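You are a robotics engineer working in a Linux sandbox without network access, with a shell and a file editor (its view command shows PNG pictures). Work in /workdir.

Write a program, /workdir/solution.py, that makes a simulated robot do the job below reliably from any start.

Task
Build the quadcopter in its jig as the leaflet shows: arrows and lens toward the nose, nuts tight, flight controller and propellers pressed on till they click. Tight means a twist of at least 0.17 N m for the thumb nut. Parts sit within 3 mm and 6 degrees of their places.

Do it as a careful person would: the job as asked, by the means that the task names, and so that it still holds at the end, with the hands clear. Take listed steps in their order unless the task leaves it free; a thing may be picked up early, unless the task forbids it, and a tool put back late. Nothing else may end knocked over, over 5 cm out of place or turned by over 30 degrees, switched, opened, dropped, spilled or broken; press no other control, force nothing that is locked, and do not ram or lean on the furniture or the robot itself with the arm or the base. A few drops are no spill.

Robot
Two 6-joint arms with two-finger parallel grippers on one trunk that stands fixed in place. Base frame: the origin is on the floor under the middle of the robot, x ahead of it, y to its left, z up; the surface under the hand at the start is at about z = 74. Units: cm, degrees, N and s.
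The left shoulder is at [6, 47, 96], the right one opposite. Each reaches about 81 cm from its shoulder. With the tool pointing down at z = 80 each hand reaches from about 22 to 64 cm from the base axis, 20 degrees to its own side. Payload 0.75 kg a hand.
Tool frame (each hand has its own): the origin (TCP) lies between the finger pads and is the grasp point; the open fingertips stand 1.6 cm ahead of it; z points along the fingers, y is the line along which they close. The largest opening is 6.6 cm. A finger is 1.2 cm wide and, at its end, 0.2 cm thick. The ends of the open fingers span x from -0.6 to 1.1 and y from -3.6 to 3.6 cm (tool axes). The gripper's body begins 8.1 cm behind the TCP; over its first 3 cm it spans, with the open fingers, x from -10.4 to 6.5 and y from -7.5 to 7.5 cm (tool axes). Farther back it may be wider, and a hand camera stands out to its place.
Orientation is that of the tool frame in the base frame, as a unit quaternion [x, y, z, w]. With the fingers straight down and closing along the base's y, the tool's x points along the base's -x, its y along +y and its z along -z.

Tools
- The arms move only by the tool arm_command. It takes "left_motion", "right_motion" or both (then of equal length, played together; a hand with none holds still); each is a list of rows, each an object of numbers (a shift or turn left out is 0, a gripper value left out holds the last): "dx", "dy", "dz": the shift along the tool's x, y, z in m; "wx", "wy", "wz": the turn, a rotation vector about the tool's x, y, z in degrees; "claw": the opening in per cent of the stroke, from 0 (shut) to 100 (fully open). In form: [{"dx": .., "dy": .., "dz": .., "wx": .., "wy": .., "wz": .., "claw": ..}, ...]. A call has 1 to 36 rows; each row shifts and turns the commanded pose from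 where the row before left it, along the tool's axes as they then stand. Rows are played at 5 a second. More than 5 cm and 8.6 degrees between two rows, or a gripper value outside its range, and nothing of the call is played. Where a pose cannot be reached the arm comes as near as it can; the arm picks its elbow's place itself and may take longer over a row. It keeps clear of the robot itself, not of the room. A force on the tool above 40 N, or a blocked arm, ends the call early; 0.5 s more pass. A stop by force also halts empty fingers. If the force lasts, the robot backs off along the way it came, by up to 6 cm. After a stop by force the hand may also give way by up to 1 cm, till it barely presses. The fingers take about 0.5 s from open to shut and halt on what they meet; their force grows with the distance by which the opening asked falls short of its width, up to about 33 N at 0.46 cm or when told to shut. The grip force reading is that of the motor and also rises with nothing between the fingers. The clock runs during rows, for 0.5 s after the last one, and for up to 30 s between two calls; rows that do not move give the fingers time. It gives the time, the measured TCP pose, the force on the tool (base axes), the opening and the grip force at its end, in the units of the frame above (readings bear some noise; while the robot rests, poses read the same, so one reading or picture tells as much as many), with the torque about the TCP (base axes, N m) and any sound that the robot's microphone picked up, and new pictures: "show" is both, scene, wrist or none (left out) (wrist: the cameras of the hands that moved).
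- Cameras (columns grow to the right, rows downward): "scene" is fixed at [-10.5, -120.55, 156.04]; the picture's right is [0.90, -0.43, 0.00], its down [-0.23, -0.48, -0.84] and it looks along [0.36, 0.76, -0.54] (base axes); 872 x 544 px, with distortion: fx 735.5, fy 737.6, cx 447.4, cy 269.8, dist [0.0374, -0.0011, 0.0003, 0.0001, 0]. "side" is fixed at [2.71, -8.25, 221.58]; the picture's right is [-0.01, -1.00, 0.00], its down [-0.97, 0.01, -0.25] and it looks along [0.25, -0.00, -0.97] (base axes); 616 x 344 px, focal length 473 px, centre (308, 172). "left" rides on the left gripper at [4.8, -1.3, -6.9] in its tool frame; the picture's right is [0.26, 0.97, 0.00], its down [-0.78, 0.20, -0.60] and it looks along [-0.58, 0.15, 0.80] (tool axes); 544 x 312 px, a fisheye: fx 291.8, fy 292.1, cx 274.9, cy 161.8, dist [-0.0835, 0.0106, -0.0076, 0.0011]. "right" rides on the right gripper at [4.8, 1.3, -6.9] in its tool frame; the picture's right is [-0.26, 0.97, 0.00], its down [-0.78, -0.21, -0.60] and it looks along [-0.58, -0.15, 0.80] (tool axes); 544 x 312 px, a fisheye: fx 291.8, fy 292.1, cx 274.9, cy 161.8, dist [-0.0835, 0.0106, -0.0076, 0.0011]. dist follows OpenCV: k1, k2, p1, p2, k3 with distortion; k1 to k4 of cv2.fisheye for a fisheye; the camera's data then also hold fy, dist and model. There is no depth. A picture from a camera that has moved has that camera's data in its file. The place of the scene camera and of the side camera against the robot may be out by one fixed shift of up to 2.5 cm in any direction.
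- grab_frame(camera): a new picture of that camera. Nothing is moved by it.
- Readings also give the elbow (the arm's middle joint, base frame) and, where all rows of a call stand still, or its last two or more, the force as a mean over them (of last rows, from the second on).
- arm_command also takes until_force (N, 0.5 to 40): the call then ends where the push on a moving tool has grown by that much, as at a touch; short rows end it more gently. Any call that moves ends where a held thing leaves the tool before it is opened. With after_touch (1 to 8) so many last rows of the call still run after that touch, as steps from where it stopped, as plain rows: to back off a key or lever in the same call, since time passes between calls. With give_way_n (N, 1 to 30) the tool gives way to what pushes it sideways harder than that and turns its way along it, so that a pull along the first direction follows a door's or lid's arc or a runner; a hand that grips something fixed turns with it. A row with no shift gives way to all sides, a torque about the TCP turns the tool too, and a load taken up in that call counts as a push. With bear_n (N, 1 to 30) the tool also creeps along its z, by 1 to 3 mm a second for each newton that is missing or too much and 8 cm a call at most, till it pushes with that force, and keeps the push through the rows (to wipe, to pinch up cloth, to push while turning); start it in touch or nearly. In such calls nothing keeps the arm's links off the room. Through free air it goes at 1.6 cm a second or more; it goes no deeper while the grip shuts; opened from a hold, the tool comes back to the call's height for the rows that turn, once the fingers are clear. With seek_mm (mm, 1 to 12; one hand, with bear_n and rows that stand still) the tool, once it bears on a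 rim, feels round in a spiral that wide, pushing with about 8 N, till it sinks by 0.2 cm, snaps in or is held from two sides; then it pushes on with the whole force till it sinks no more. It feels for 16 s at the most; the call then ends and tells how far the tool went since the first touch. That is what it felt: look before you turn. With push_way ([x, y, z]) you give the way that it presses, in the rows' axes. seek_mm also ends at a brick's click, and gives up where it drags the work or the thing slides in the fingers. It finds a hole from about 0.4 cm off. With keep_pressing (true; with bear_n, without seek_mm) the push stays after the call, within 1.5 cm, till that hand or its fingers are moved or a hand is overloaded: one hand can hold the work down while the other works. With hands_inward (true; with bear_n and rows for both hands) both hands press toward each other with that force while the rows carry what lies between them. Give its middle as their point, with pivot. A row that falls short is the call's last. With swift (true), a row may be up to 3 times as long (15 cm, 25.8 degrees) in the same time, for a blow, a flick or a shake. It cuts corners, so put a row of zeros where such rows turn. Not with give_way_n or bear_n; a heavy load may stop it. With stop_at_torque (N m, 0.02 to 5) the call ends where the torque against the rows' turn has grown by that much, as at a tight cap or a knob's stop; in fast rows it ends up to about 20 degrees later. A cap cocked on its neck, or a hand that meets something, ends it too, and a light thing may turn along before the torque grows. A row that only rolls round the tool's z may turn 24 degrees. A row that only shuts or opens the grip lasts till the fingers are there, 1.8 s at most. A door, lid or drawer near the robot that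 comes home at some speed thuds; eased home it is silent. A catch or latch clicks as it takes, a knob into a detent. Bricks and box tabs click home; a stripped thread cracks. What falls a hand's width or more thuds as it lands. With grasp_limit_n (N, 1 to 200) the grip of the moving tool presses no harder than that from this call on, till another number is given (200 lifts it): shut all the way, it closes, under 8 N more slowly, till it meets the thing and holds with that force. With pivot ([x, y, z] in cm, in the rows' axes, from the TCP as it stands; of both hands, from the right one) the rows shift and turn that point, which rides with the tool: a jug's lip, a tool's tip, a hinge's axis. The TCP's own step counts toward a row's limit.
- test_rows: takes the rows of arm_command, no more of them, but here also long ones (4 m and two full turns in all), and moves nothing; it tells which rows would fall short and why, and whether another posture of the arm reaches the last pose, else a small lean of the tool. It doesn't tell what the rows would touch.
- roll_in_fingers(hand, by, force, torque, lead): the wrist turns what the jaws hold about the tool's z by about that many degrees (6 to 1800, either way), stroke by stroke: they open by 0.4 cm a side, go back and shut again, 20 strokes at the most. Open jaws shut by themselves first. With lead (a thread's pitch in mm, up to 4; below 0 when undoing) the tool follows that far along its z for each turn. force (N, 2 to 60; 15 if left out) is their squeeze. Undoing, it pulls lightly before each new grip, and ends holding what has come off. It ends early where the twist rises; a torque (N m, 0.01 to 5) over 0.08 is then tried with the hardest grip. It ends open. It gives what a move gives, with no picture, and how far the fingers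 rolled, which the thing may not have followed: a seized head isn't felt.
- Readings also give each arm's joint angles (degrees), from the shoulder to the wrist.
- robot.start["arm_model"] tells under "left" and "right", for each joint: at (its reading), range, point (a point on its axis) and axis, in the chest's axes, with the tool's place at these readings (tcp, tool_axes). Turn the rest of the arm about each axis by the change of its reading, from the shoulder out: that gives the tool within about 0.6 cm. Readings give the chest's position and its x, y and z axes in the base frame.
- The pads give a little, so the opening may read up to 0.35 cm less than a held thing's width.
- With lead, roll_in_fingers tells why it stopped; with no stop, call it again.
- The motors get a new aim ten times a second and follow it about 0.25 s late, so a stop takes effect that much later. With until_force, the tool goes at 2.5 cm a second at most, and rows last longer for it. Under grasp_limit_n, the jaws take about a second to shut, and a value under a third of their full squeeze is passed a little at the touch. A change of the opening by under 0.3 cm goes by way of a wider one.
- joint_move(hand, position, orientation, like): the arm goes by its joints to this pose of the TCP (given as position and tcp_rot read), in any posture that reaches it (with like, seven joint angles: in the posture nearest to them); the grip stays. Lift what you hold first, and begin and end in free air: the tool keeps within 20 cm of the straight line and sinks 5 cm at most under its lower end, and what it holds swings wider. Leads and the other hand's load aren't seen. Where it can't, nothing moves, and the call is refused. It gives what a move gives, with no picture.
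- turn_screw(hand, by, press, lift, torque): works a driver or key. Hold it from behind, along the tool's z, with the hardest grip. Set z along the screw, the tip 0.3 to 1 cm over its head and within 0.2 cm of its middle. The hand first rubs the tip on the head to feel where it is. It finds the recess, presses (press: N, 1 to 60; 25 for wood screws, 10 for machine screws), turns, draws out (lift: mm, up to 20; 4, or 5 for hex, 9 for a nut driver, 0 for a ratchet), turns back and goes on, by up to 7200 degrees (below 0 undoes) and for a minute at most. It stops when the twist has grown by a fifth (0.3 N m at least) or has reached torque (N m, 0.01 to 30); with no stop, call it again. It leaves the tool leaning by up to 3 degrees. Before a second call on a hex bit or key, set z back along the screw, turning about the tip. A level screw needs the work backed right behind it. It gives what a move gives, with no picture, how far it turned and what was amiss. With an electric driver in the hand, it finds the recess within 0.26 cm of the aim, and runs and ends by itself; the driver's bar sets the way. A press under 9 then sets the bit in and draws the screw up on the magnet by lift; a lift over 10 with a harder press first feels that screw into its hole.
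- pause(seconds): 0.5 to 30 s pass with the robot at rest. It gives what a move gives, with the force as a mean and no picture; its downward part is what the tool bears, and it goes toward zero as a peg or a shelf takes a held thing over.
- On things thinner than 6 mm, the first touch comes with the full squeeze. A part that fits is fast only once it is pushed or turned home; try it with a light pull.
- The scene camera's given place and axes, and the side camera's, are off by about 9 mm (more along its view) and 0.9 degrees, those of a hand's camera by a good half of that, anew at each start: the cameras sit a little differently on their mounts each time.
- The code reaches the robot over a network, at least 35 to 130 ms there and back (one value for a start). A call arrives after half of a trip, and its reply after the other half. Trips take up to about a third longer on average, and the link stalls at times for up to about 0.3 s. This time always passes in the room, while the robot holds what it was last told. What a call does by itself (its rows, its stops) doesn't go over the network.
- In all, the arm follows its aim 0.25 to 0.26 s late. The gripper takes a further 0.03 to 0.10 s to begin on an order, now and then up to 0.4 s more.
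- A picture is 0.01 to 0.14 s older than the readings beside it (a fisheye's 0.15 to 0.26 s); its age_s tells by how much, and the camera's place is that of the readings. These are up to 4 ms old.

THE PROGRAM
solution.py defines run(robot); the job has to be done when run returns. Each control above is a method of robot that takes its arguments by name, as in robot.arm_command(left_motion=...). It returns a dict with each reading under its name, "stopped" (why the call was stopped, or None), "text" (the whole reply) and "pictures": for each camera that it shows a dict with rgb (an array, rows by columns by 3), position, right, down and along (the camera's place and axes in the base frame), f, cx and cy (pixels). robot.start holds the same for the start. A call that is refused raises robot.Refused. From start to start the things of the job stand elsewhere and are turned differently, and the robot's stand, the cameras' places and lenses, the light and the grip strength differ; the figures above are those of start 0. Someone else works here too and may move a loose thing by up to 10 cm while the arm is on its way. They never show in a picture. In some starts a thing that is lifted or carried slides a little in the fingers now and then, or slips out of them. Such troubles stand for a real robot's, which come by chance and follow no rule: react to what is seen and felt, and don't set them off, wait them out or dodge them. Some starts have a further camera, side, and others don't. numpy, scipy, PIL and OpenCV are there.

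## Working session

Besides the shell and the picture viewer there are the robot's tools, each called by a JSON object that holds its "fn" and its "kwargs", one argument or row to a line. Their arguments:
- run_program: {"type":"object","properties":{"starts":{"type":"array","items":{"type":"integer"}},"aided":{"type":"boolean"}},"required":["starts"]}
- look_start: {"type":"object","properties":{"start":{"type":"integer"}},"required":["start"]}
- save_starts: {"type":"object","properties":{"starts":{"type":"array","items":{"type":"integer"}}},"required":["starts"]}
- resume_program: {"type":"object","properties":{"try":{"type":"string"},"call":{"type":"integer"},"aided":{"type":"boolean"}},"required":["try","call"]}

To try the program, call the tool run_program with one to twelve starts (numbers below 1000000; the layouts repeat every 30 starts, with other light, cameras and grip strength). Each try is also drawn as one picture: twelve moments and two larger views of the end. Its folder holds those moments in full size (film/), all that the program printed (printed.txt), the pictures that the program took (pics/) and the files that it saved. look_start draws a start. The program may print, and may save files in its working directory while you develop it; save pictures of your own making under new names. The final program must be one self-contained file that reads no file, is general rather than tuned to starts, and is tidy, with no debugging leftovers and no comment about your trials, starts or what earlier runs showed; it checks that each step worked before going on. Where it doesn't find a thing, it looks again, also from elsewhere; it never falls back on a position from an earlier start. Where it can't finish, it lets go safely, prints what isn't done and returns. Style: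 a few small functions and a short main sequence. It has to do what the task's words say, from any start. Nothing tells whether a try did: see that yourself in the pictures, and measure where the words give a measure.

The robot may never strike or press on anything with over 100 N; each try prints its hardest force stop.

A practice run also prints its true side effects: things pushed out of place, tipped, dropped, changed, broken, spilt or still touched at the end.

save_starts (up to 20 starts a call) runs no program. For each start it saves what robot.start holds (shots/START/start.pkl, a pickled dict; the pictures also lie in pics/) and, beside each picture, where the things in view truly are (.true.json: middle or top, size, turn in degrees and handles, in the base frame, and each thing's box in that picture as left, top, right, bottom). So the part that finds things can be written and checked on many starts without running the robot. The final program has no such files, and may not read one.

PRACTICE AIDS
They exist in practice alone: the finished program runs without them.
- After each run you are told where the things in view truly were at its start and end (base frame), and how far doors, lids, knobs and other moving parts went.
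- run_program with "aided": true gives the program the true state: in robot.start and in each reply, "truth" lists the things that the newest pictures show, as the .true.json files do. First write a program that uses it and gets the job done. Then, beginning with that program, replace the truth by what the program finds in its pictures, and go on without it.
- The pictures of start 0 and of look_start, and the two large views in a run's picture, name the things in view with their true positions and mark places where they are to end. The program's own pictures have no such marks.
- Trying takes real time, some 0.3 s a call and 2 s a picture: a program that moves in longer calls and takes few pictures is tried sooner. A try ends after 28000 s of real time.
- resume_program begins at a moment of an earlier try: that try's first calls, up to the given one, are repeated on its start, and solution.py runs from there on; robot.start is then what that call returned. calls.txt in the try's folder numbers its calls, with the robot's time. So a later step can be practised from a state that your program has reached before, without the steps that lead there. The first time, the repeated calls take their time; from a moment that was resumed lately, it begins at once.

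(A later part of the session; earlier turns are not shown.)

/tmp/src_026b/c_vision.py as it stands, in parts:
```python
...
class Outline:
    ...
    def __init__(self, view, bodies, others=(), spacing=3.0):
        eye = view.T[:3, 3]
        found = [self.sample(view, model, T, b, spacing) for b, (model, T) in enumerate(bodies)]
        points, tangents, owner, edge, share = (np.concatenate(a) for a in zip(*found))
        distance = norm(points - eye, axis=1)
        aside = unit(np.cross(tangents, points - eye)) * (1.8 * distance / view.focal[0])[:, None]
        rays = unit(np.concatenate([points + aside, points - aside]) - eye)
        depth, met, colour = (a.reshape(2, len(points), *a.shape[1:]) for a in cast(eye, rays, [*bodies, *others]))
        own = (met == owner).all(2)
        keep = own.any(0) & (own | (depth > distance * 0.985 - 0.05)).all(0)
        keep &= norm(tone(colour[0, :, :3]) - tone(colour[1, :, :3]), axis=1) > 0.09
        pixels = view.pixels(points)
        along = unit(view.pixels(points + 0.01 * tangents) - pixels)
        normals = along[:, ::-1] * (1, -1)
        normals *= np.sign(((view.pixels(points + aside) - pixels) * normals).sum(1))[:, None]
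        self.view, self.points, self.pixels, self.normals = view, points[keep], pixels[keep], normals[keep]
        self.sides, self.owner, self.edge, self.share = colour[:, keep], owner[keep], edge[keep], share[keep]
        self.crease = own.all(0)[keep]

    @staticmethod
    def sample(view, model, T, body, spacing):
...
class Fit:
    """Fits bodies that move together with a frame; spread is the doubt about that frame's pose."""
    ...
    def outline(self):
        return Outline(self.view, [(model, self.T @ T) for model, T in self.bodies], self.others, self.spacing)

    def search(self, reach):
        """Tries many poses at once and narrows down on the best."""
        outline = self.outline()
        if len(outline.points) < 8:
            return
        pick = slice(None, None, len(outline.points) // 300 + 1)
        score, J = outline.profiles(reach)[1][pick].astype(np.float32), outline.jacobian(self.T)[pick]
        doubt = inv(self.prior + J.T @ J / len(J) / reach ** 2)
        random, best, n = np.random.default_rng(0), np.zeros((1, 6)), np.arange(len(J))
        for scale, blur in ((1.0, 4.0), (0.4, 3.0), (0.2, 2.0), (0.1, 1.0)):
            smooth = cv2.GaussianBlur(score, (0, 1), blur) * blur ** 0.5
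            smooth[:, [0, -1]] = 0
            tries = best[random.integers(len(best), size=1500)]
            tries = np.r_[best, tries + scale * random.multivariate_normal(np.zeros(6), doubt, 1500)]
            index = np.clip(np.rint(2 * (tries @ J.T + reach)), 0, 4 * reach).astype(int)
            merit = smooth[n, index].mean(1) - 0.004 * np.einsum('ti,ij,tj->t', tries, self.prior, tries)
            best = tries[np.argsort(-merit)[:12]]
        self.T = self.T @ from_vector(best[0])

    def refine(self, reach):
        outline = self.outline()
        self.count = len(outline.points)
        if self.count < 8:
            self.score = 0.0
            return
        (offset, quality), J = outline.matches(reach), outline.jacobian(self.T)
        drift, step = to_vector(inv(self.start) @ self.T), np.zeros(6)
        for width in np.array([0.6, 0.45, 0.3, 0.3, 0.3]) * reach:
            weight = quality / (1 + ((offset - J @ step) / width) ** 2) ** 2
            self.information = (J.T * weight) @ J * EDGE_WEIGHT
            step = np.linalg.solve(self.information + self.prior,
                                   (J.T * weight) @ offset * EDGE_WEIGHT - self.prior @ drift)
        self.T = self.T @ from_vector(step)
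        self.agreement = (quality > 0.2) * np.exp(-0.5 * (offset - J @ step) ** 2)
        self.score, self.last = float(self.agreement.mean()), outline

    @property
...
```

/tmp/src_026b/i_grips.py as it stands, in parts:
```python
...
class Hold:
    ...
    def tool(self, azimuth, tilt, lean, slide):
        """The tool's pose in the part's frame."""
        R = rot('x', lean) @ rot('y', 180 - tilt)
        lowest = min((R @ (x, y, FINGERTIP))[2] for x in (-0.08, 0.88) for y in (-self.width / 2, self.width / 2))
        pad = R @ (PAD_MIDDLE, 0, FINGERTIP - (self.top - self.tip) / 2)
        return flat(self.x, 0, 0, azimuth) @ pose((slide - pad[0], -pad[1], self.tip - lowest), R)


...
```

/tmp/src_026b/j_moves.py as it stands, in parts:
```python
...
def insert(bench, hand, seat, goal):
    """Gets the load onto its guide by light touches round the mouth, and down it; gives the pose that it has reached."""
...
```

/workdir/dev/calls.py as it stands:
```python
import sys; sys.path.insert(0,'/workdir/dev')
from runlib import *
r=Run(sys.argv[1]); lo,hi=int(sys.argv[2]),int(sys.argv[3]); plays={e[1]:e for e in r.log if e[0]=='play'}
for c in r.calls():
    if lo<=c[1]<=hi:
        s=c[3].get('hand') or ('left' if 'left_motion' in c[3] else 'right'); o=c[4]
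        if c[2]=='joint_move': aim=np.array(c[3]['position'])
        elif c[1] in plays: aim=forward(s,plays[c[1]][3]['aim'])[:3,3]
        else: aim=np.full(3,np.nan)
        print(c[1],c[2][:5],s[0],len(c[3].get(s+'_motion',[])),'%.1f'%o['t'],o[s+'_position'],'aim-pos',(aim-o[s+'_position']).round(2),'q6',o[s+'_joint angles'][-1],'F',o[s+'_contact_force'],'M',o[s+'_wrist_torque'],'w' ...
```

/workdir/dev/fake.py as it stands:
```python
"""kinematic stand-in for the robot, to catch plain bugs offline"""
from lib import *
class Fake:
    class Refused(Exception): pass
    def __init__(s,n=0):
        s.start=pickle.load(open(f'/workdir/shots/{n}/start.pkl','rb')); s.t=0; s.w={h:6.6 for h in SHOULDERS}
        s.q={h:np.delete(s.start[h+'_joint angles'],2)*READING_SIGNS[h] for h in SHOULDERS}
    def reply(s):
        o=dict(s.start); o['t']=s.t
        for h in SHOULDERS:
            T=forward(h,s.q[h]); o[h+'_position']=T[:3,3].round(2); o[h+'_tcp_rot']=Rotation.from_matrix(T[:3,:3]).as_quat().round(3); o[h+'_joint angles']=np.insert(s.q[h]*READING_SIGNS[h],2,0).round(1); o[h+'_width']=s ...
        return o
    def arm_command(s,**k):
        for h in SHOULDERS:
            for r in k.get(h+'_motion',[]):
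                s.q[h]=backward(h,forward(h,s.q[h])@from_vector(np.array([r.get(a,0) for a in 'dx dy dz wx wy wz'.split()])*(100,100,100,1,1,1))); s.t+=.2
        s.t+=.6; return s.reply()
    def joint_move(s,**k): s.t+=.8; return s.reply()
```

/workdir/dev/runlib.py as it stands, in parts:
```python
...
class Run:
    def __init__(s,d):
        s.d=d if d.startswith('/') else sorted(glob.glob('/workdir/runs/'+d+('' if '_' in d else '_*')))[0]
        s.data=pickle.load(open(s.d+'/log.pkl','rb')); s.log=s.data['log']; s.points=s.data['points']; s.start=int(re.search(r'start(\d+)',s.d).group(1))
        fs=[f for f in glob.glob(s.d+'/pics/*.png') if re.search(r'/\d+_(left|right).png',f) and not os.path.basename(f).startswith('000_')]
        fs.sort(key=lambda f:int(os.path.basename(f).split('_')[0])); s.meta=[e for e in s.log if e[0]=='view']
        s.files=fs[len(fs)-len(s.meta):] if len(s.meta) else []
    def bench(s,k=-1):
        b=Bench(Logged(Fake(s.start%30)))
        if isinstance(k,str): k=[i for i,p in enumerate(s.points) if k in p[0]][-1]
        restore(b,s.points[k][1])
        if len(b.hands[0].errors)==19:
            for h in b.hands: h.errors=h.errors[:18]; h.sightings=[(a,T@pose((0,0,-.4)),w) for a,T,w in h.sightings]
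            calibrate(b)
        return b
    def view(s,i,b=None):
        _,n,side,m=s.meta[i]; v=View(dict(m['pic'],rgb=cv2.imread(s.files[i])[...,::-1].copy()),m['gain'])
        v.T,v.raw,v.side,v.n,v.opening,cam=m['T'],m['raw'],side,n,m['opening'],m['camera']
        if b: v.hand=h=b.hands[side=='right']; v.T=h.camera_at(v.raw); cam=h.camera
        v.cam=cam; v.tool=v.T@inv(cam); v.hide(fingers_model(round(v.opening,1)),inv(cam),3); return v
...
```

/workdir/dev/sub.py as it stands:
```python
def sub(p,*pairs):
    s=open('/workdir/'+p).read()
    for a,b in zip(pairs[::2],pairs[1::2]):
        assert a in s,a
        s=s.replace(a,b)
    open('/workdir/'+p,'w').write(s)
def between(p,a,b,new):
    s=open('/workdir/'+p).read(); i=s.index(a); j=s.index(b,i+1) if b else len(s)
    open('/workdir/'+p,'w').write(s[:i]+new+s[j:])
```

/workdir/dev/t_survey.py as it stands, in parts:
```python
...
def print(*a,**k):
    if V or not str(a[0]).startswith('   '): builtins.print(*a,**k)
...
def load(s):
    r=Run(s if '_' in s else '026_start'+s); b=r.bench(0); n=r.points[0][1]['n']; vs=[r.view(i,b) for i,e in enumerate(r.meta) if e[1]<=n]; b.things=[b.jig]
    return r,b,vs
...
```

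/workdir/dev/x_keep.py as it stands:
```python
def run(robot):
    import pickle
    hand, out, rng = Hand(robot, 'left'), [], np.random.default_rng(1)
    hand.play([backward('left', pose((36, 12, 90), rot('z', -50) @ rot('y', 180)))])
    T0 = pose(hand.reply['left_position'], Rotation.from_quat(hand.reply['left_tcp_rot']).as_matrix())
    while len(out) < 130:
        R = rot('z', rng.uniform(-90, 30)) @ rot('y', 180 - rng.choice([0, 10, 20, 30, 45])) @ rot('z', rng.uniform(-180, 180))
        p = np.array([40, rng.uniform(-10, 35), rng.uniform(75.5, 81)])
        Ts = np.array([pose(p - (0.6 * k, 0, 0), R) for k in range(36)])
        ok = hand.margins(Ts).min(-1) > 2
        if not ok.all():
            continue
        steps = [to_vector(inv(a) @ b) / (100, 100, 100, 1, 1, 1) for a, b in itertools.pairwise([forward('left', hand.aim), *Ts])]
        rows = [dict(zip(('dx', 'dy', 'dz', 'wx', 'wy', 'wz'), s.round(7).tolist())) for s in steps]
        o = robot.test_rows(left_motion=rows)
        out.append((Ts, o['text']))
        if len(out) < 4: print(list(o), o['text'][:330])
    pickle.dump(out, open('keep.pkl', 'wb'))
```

View /tmp/a.png

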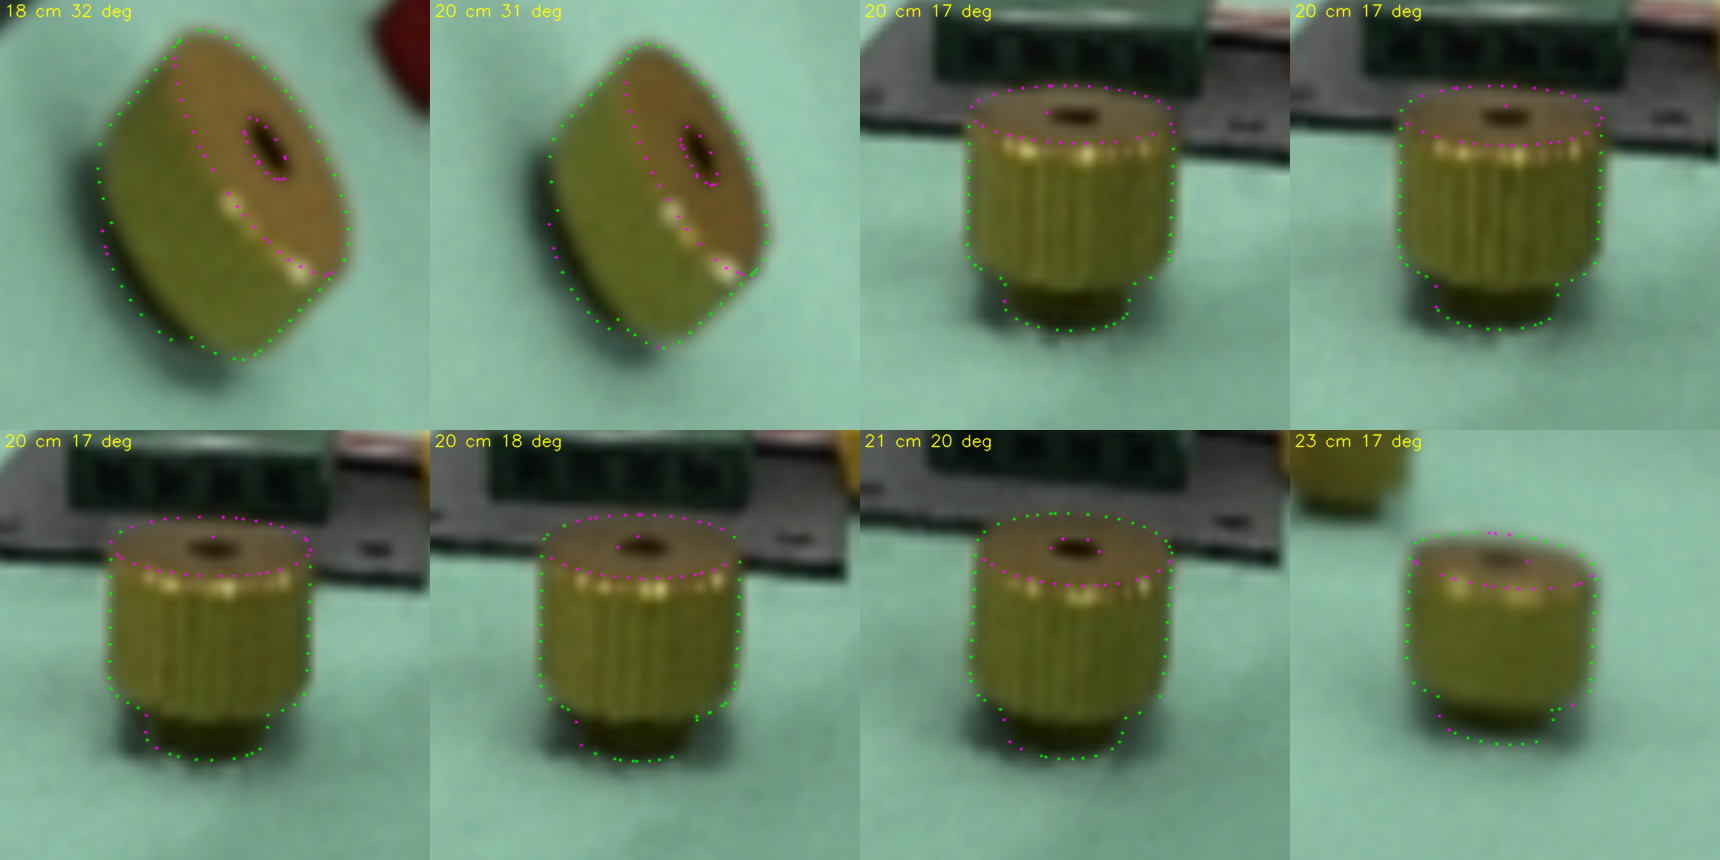

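```bash
cd /workdir; cat > /tmp/rise.py <<'E'
import sys; sys.path.insert(0,'/workdir/dev')
from runlib import *
for s in (33,50,52,59,39):
    r=Run(f'026_start{s}'); out=[]
    for k,(l,st) in enumerate(r.points):
        if l!='picked nut' or (s==33 and st['n']>1000): continue
        b=r.bench(k); h=next(h for h in b.hands if h.load); plate=next(t for t in b.things if t.kind=='plate'); o=[]
        for i,e in enumerate(r.meta):
            if st['n']<e[1]<r.points[k+1][1]['n'] and e[3]['opening']<2.3:
                v=r.view(i); nut=v.tool@h.held
                f=Fit(v,[plate.body],plate.T,(.15,.15,.6,2,2,1),[(h.load.model,nut)],24,2.0)
                o.append(f'{nut[2,3]-TABLE-POST_TOP:.1f}:{f.T[2,3]-plate.T[2,3]:.2f}({f.score:.2f})')
        print(s,*o)
E
python3 /tmp/rise.py
```

```text
33 1.3:0.08(0.41) 0.3:0.09(0.38) 0.3:0.06(0.39)
33 1.3:-0.07(0.34) 0.3:-0.08(0.33) 0.3:-0.06(0.35) 0.9:-0.76(0.35) 0.7:0.68(0.33) 0.7:0.59(0.32) 1.4:-0.28(0.31) 0.8:0.83(0.38) 0.8:0.82(0.41) 0.8:0.80(0.42) 0.6:0.55(0.37) 0.6:0.57(0.40) 0.6:0.67(0.34) 0.6:0.57(0.31) 0.6:0.63(0.33) 0.7:0.73(0.31) -0.2:-0.01(0.40) -0.2:0.01(0.38)
50 1.1:0.39(0.59) 0.4:0.29(0.64) 0.3:0.33(0.62)
50 1.3:0.19(0.40) 0.1:0.22(0.39) 0.3:0.20(0.39)
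50 1.3:0.12(0.77) 0.4:0.16(0.73) 0.1:0.14(0.75) 1.6:0.15(0.78) 0.2:0.14(0.73) 1.0:0.17(0.75)
50 1.0:0.18(0.55) -0.1:0.09(0.53) 0.3:0.09(0.59)
52 1.2:0.08(0.52) 0.0:0.15(0.48) 0.1:0.12(0.48)
52 1.3:0.19(0.71) 0.2:0.09(0.58) 0.2:0.07(0.58)
52 1.4:0.15(0.40) -0.1:-0.02(0.29) 0.1:0.00(0.32)
52 0.7:-0.17(0.53) 0.3:-0.05(0.50) 0.3:-0.12(0.52) 1.9:-0.01(0.55) 0.3:-0.08(0.48) 0.3:0.03(0.47)
59 1.3:0.11(0.47) 0.1:0.07(0.51) 0.4:0.08(0.52)
59 0.9:-0.19(0.28) 0.3:-0.04(0.29) 0.2:-0.05(0.28)
59 1.4:-0.00(0.32) 0.2:-0.00(0.39) 0.2:-0.00(0.42)
59 1.4:0.05(0.67) 0.6:0.05(0.67) 0.3:0.08(0.67)
39
39 1.3:0.20(0.51) 0.2:0.11(0.54) 0.2:0.11(0.54)
39 0.7:0.11(0.42) 0.2:0.09(0.42) 0.1:0.09(0.43)
39 0.2:0.09(0.34) 0.2:0.07(0.37) 0.3:0.10(0.39)
```

```bash
cd /workdir; python3 - <<'E'
import glob,re,numpy as np
D={}
for d in sorted(glob.glob('runs/026_*')):
    cur=None
    for l in open(d+'/trace.txt'):
        if 'picked' in l: cur=l.split()[-1]; seq=[]; D.setdefault(cur,[]).append((d[-2:],l.split()[0],seq))
        m=re.search(r'attempt (\d+) offset \[(.*)\] depth (\S+)',l)
        if m: seq.append((float(m.group(3)),[float(x) for x in m.group(2).split()]))
        m=re.search(r'deeper by (\S+)',l)
        if m: seq.append(('m'+m.group(1),None))
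for k in ('nut','controller','propeller'):
    for s,n,seq in D[k]:
        if len(seq)>4 and not (s=='33' and len(seq)>40): print(k,s,n,*[a for a,b in seq[:22]],'..',seq[-1])
E
```

```text
nut 39 [1298] m-0.16 0.05 0.03 0.05 -0.01 0.02 0.05 0.04 0.04 m-0.29 0.02 0.04 0.17 .. (0.17, [0.5, -0.4])
nut 39 [1551] m-0.03 0.04 0.02 0.02 0.24 .. (0.24, [0.1, 0.4])
nut 50 [1304] m0.11 0.02 0.04 0.04 0.06 0.03 0.04 0.09 0.09 m0.06 0.23 .. (0.23, [0.5, 0.6])
nut 50 [1594] m-0.05 -0.01 -0.02 -0.01 -0.02 0.23 .. (0.23, [-0.3, 0.2])
nut 52 [1774] m0.14 -0.24 0.02 0.01 -0.23 -0.0 -0.24 0.02 0.01 m-0.06 -0.05 0.23 .. (0.23, [-0.9, 0.1])
controller 50 [661] m0.04 0.03 0.04 0.03 0.07 0.04 0.06 0.02 0.36 .. (0.36, [-0.6, -0.5])
controller 52 [455] m-0.01 -0.02 0.05 0.02 0.03 -0.02 0.0 0.02 -0.01 m-0.02 -0.0 -0.02 -0.04 0.0 -0.03 0.01 -0.01 -0.02 m-0.03 0.07 0.01 0.08 .. (-0.0, [2.1, -0.3])
controller 57 [572] m0.06 -0.04 -0.02 -0.03 -0.03 0.34 .. (0.34, [-1.0, -0.1])
propeller 32 [1839] m-0.19 -0.0 0.01 -0.05 -0.03 -0.02 -0.0 0.09 -0.02 m-0.18 -0.01 0.93 .. (0.93, [-0.8, 0.3])
propeller 32 [1951] m0.0 -0.01 0.01 -0.0 0.02 0.01 0.01 0.02 0.18 m-0.05 0.05 0.04 0.03 0.02 0.09 0.03 0.0 0.02 m-0.05 0.02 0.0 0.0 .. (0.98, [-1.3, -1.0])
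propeller 43 [1728] m-0.06 -0.03 -0.01 -0.01 -0.02 -0.03 -0.02 -0.02 -0.02 m-0.08 -0.0 0.2 0.06 0.04 0.03 0.05 0.06 0.07 m-0.03 -0.0 -0.01 0.02 .. (-0.0, [2.2, -0.8])
propeller 43 [1917] m-0.02 -0.01 0.0 -0.01 -0.0 -0.01 -0.02 0.0 0.01 m-0.03 0.01 0.89 .. (0.89, [-0.8, 0.7])
propeller 50 [1976] m-0.21 -0.03 0.11 -0.02 -0.01 0.02 0.0 0.0 0.96 .. (0.96, [-0.0, -0.2])
propeller 52 [2149] m-0.12 -0.09 -0.08 -0.06 -0.09 -0.11 -0.06 -0.13 -0.1 m-0.18 -0.03 -0.08 -0.0 -0.08 -0.06 -0.01 -0.09 -0.03 m-0.18 -0.08 -0.15 -0.03 .. (-0.14, [2.1, -0.8])
propeller 52 [2334] m-0.18 0.07 -0.03 -0.02 0.07 0.97 .. (0.97, [-0.6, 0.1])
propeller 52 [2380] m-0.12 0.01 -0.02 0.02 -0.01 -0.01 -0.02 0.0 0.88 .. (0.88, [0.0, -1.7])
propeller 52 [2447] m-0.28 -0.05 -0.04 -0.03 -0.03 0.09 -0.03 -0.02 -0.06 m-0.27 -0.03 0.93 .. (0.93, [-1.4, -0.0])
propeller 55 [1654] m-0.12 -0.02 -0.03 0.02 -0.02 -0.01 -0.01 -0.02 0.1 m-0.14 -0.01 -0.0 -0.01 -0.03 0.95 .. (0.95, [-0.5, -0.3])
propeller 57 [2108] m-0.11 -0.0 0.06 0.08 -0.01 0.89 .. (0.89, [-0.9, -0.0])
propeller 57 [2173] m-0.14 0.01 0.01 -0.01 0.0 0.01 -0.0 0.02 0.02 m-0.16 -0.0 0.95 .. (0.95, [-0.6, 0.1])
propeller 59 [1844] m-0.25 0.1 0.01 0.0 0.01 0.11 0.01 0.11 0.01 m-0.24 -0.01 -0.01 0.01 0.08 -0.0 0.01 0.11 0.01 m-0.21 0.02 0.11 -0.02 .. (0.92, [-0.7, 1.1])
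propeller 59 [1959] m-0.16 -0.01 -0.04 -0.46 -0.02 0.09 0.02 -0.02 0.0 m-0.17 -0.02 0.95 .. (0.95, [-0.6, 0.3])
```

```bash
cd /workdir; grep -h "STOPPED\|Trying\|^Stopped" runs/026_*/trace.txt | sed 's/[0-9.]\+/N/g' | cut -c1-170 | sort | uniq -c | sort -rn; for a in "32 1039 1044" "34 221 226" "39 376 381"; do set -- $a; python3 dev/calls.py 026_start$1 $2 $3 | cut -c1-60,120-220; echo; done
```

```text
     18 Trying again: it found no way there; nothing moved
     10 Trying again: no orange arm is to be seen
     10 Trying again: a nut is not under the fingers
      9 Trying again: a nut is not where it was
      7 Trying again: stopped in row N (left hand): the force on the tool passed its limit at N N (the readings are from after the stop); the commanded pose is now the measured o
      7   STOPPED N arm_command stopped in row N (left hand): the force on the tool passed its limit at N N (the readings are from after the stop); the commanded pose is now the 
      6 Trying again: a orange arm was missed
      4 Trying again: the orange arm does not go on
      4 Trying again: the nut does not go on
      3 Trying again: no way was found to bring a spacer to its place
      3 Trying again: a silver arm slipped out
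      3 Trying again: a orange propeller is not where it was
      2 Trying again: the white propeller does not go on
      2 Trying again: the silver arm needs another grip
      2 Trying again: stopped (left hand): the held thing left the tool; the commanded pose is now the measured one
      2 Trying again: no silver arm is to be seen
      2   STOPPED N joint_move stopped (left hand): the held thing left the tool; the commanded pose is now the measured one
      2   STOPPED N arm_command stopped in row N (left hand): the held thing left the tool; the commanded pose is now the measured one
      1 Trying again: the spacer needs another grip
      1 Trying again: the flight controller does not go on
      1 Trying again: stopped in row N (right hand): the force on the tool passed its limit at N N (the readings are from after the stop); the commanded pose is now the measured 
      1 Trying again: stopped (right hand): the held thing left the tool; the commanded pose is now the measured one
      1 Trying again: no orange propeller is to be seen
      1 Trying again: no nut is to be seen
      1 Trying again: a white propeller slipped out
      1 Trying again: a power board is not where it was
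      1 Trying again: a pose is out of reach
      1 Trying again: a orange propeller is not under the fingers
      1 Trying again: a orange arm slipped out
      1 Trying again: a orange arm is not where it was
      1 Trying again: a nut is not where it was put
      1 Trying again: a nut is not between the fingers
      1 Trying again: a nut has come off its post
      1 Stopped, as the nut does not go onN Not mounted: nut, nut, nut, white propeller, orange propeller, orange propeller, white propeller
      1 Stopped, as stopped in row N (left hand): the force on the tool passed its limit at N N (the readings are from after the stop); the commanded pose is now the measured one
      1 Stopped, as no orange arm is to be seenN Not mounted: orange arm, power board, flight controller, camera, spacer, spacer, spacer, spacer, top plate, nut, nut, nut, nut, w
      1 Stopped, as it found no way there; nothing movedN Not mounted: nut, nut, nut, nut, white propeller, orange propeller, orange propeller, white propeller
      1 Stopped, as a nut is not where it wasN Not mounted: nut, white propeller, orange propeller, orange propeller, white propeller
      1   STOPPED N joint_move stopped (right hand): the held thing left the tool; the commanded pose is now the measured one
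      1   STOPPED N arm_command stopped in row N (right hand): the held thing left the tool; the commanded pose is now the measured one
      1   STOPPED N arm_command stopped in row N (right hand): the force on the tool passed its limit at N N (the readings are from after the stop); the commanded pose is now the
1039 arm_c l 3 1423.9 [54.42, 14.35, 81.89] aim-pos [-0.41 - w 1.99  
1040 arm_c l 3 1425.1 [54.95, 12.96, 82.49] aim-pos [-0.97  11] w 0.0  
1041 joint l 0 1425.8 [55.05, 12.89, 82.5] aim-pos [ 0.37 -0 w 0.0  stopped (left hand): the held thing left the tool; the commanded pose is now the measured one
1042 joint l 0 1426.8 [55.14, 12.87, 82.72] aim-pos [ 0.38 - w 0.0  
1043 arm_c l 2 1428.0 [55.04, 12.94, 82.68] aim-pos [ 0.48 -] w 0.59  
1044 arm_c l 6 1429.8 [55.0, 12.88, 87.69] aim-pos [ 0.36 -0] w 0.59  

221 arm_c l 2 378.4 [32.52, 45.71, 75.78] aim-pos [0.06 0.14.32  
222 arm_c l 3 379.5 [32.38, 45.82, 78.2] aim-pos [nan nan na0  
223 joint l 0 380.6 [32.41, 45.82, 78.22] aim-pos [0.38 0.  0  stopped (left hand): the held thing left the tool; the commanded pose is now the measured one
224 joint l 0 381.4 [32.31, 45.84, 78.23] aim-pos [ 0.51 -0.] w 0.0  
225 arm_c l 2 382.5 [32.31, 45.87, 78.23] aim-pos [ 0.51 -0.] w 0.61  
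226 arm_c l 6 384.4 [32.2, 46.06, 83.27] aim-pos [0.83 0.08 0.61  

376 arm_c r 2 581.9 [35.7, -2.31, 75.88] aim-pos [0.21 0.58  1.29  
377 arm_c r 3 583.2 [35.77, -2.17, 78.44] aim-pos [nan nan n0  
378 joint r 0 584.1 [35.74, -2.2, 78.46] aim-pos [0.46 0.5  ] w 0.0  stopped (right hand): the held thing left the tool; the commanded pose is now the measured o
379 joint r 0 585.0 [35.74, -2.2, 78.47] aim-pos [0.42 0.46 w 0.0  
380 arm_c r 2 586.2 [35.8, -2.22, 78.44] aim-pos [0.36 0.48 .61  
381 arm_c r 6 588.1 [35.75, -2.08, 83.56] aim-pos [0.08 0.44 w 0.61  
```

```bash
cd /workdir; cat > /tmp/slips.py <<'E'
import sys; sys.path.insert(0,'/workdir/dev')
from runlib import *
for d in sorted(glob.glob('/workdir/runs/0[12]*_start*')):
    if not os.path.exists(d+'/log.pkl'): continue
    try: C=[e for e in pickle.load(open(d+'/log.pkl','rb'))['log'] if e[0]=='call']
    except Exception: continue
    for s in ('left','right'):
        shut=None; prev=None
        for c in C:
            o=c[4]
            if s+'_width' not in o: continue
            w,g=o[s+'_width'],o[s+'_grasp_force']
            if prev and prev[s+'_width']>.9 and prev[s+'_grasp_force']>20 and w<.5:
                print(os.path.basename(d),c[1],s,'w',prev[s+'_width'],'gripped at',shut[0],'dt %.1f'%(prev['t']-shut[1]),'..%.1f'%(o['t']-shut[1]),'rise %.1f'%(prev[s+'_position'][2]-shut[2][2]),'..%.1f'%(o[s+'_position'][2]-shut[2][2]),'away %.1f'%norm(np.subtract(o[s+'_position'],shut[2])[:2]),o.get('heard'))
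            if g>20 and (not prev or prev[s+'_grasp_force']<20): shut=(c[1],o['t'],o[s+'_position'])
            prev=o
E
python3 /tmp/slips.py
```

```text
026_start31 162 left w 1.4 gripped at 159 dt 2.0 ..5.2 rise 2.7 ..7.4 away 0.9 None
026_start32 1040 left w 1.99 gripped at 1037 dt 2.4 ..3.6 rise 0.2 ..0.8 away 2.0 None
026_start33 287 right w 1.34 gripped at 284 dt 2.0 ..5.2 rise 2.5 ..8.3 away 3.9 None
026_start34 222 left w 1.32 gripped at 221 dt 0.0 ..1.1 rise 0.0 ..2.4 away 0.2 None
026_start34 437 left w 1.34 gripped at 434 dt 1.9 ..4.5 rise 2.3 ..24.7 away 0.4 None
026_start39 377 right w 1.29 gripped at 376 dt 0.0 ..1.3 rise 0.0 ..2.6 away 0.2 None
```

```bash
cd /workdir; python3 - <<'E'
import sys; sys.path.insert(0,'/workdir/dev')
from sub import *
sub('src/c_vision.py',
'''        self.crease = own.all(0)[keep]
''','''        self.crease = own.all(0)[keep]
        self.leverage = self.normals @ np.linalg.cholesky(inv(self.normals.T @ self.normals + np.eye(2)))
''',
'''        doubt = inv(self.prior + J.T @ J / len(J) / reach ** 2)
''','''        doubt, weight = inv(self.prior + J.T @ J / len(J) / reach ** 2), (outline.leverage[pick] ** 2).sum(1)
''',
'''smooth[n, index].mean(1) - 0.004''','''np.average(smooth[n, index], 1, weight) - 0.004''',
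'''        self.score, self.last = float(self.agreement.mean()), outline
''','''        self.score = float(abs(np.linalg.det((outline.leverage.T * self.agreement) @ outline.leverage)) ** 0.5)
        self.last, self.plain = outline, self.agreement.mean()  #D
''')
E
cat > /tmp/bal.py <<'E'
import sys; sys.path.insert(0,'/workdir/dev')
from runlib import *
P=pickle.load(open('/tmp/picks.pkl','rb')); R={}; res={}
for o in P:
    if o['run'] not in R: R={o['run']:Run(o['run'])}
    r=R[o['run']]; v=r.view(o['i']); m=MODELS[o['name']]; k=o['name'].split()[-1]
    f=Fit(v,[(m,o['T'])],o['T'],KINDS[k].doubt+VIEW_DOUBT,(),8,2.0)
    L=f.last.leverage; ev=np.linalg.eigvalsh((L.T*f.agreement)@L)
    res.setdefault(k,[]).append((f.plain,f.score,ev[0]))
    if k=='arm' and ev[0]<.35: print(r.start,o['n'],o['j'],np.round(res[k][-1],2))
for k,a in res.items(): print(k,len(a),*[np.percentile(np.array(a)[:,j],(0,5,20,50)).round(2) for j in range(3)])
E
python3 /tmp/bal.py
```

```text
35 181 0 [0.47 0.22 0.09]
35 183 1 [0.48 0.19 0.06]
35 186 2 [0.44 0.21 0.08]
35 426 0 [0.39 0.23 0.11]
35 428 1 [0.47 0.25 0.11]
35 431 2 [0.47 0.33 0.22]
35 620 0 [0.51 0.36 0.23]
35 622 1 [0.49 0.26 0.12]
35 625 2 [0.48 0.25 0.12]
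35 812 0 [0.47 0.25 0.11]
35 814 1 [0.42 0.22 0.1 ]
35 817 2 [0.42 0.3  0.19]
arm 150 [0.39 0.47 0.62 0.71] [0.19 0.26 0.63 0.72] [0.06 0.12 0.57 0.68]
board 30 [0.55 0.62 0.69 0.74] [0.56 0.63 0.68 0.74] [0.51 0.56 0.63 0.71]
controller 33 [0.76 0.79 0.86 0.91] [0.75 0.78 0.85 0.91] [0.66 0.71 0.78 0.87]
camera 30 [0.46 0.5  0.55 0.68] [0.44 0.49 0.55 0.67] [0.34 0.44 0.51 0.62]
spacer 120 [0.41 0.51 0.64 0.71] [0.39 0.5  0.61 0.69] [0.33 0.46 0.54 0.63]
plate 30 [0.68 0.72 0.78 0.89] [0.67 0.72 0.76 0.89] [0.61 0.62 0.72 0.85]
nut 111 [0.33 0.43 0.61 0.71] [0.31 0.41 0.6  0.7 ] [0.24 0.36 0.53 0.64]
propeller 90 [0.61 0.72 0.82 0.87] [0.59 0.65 0.74 0.8 ] [0.52 0.55 0.66 0.72]
```

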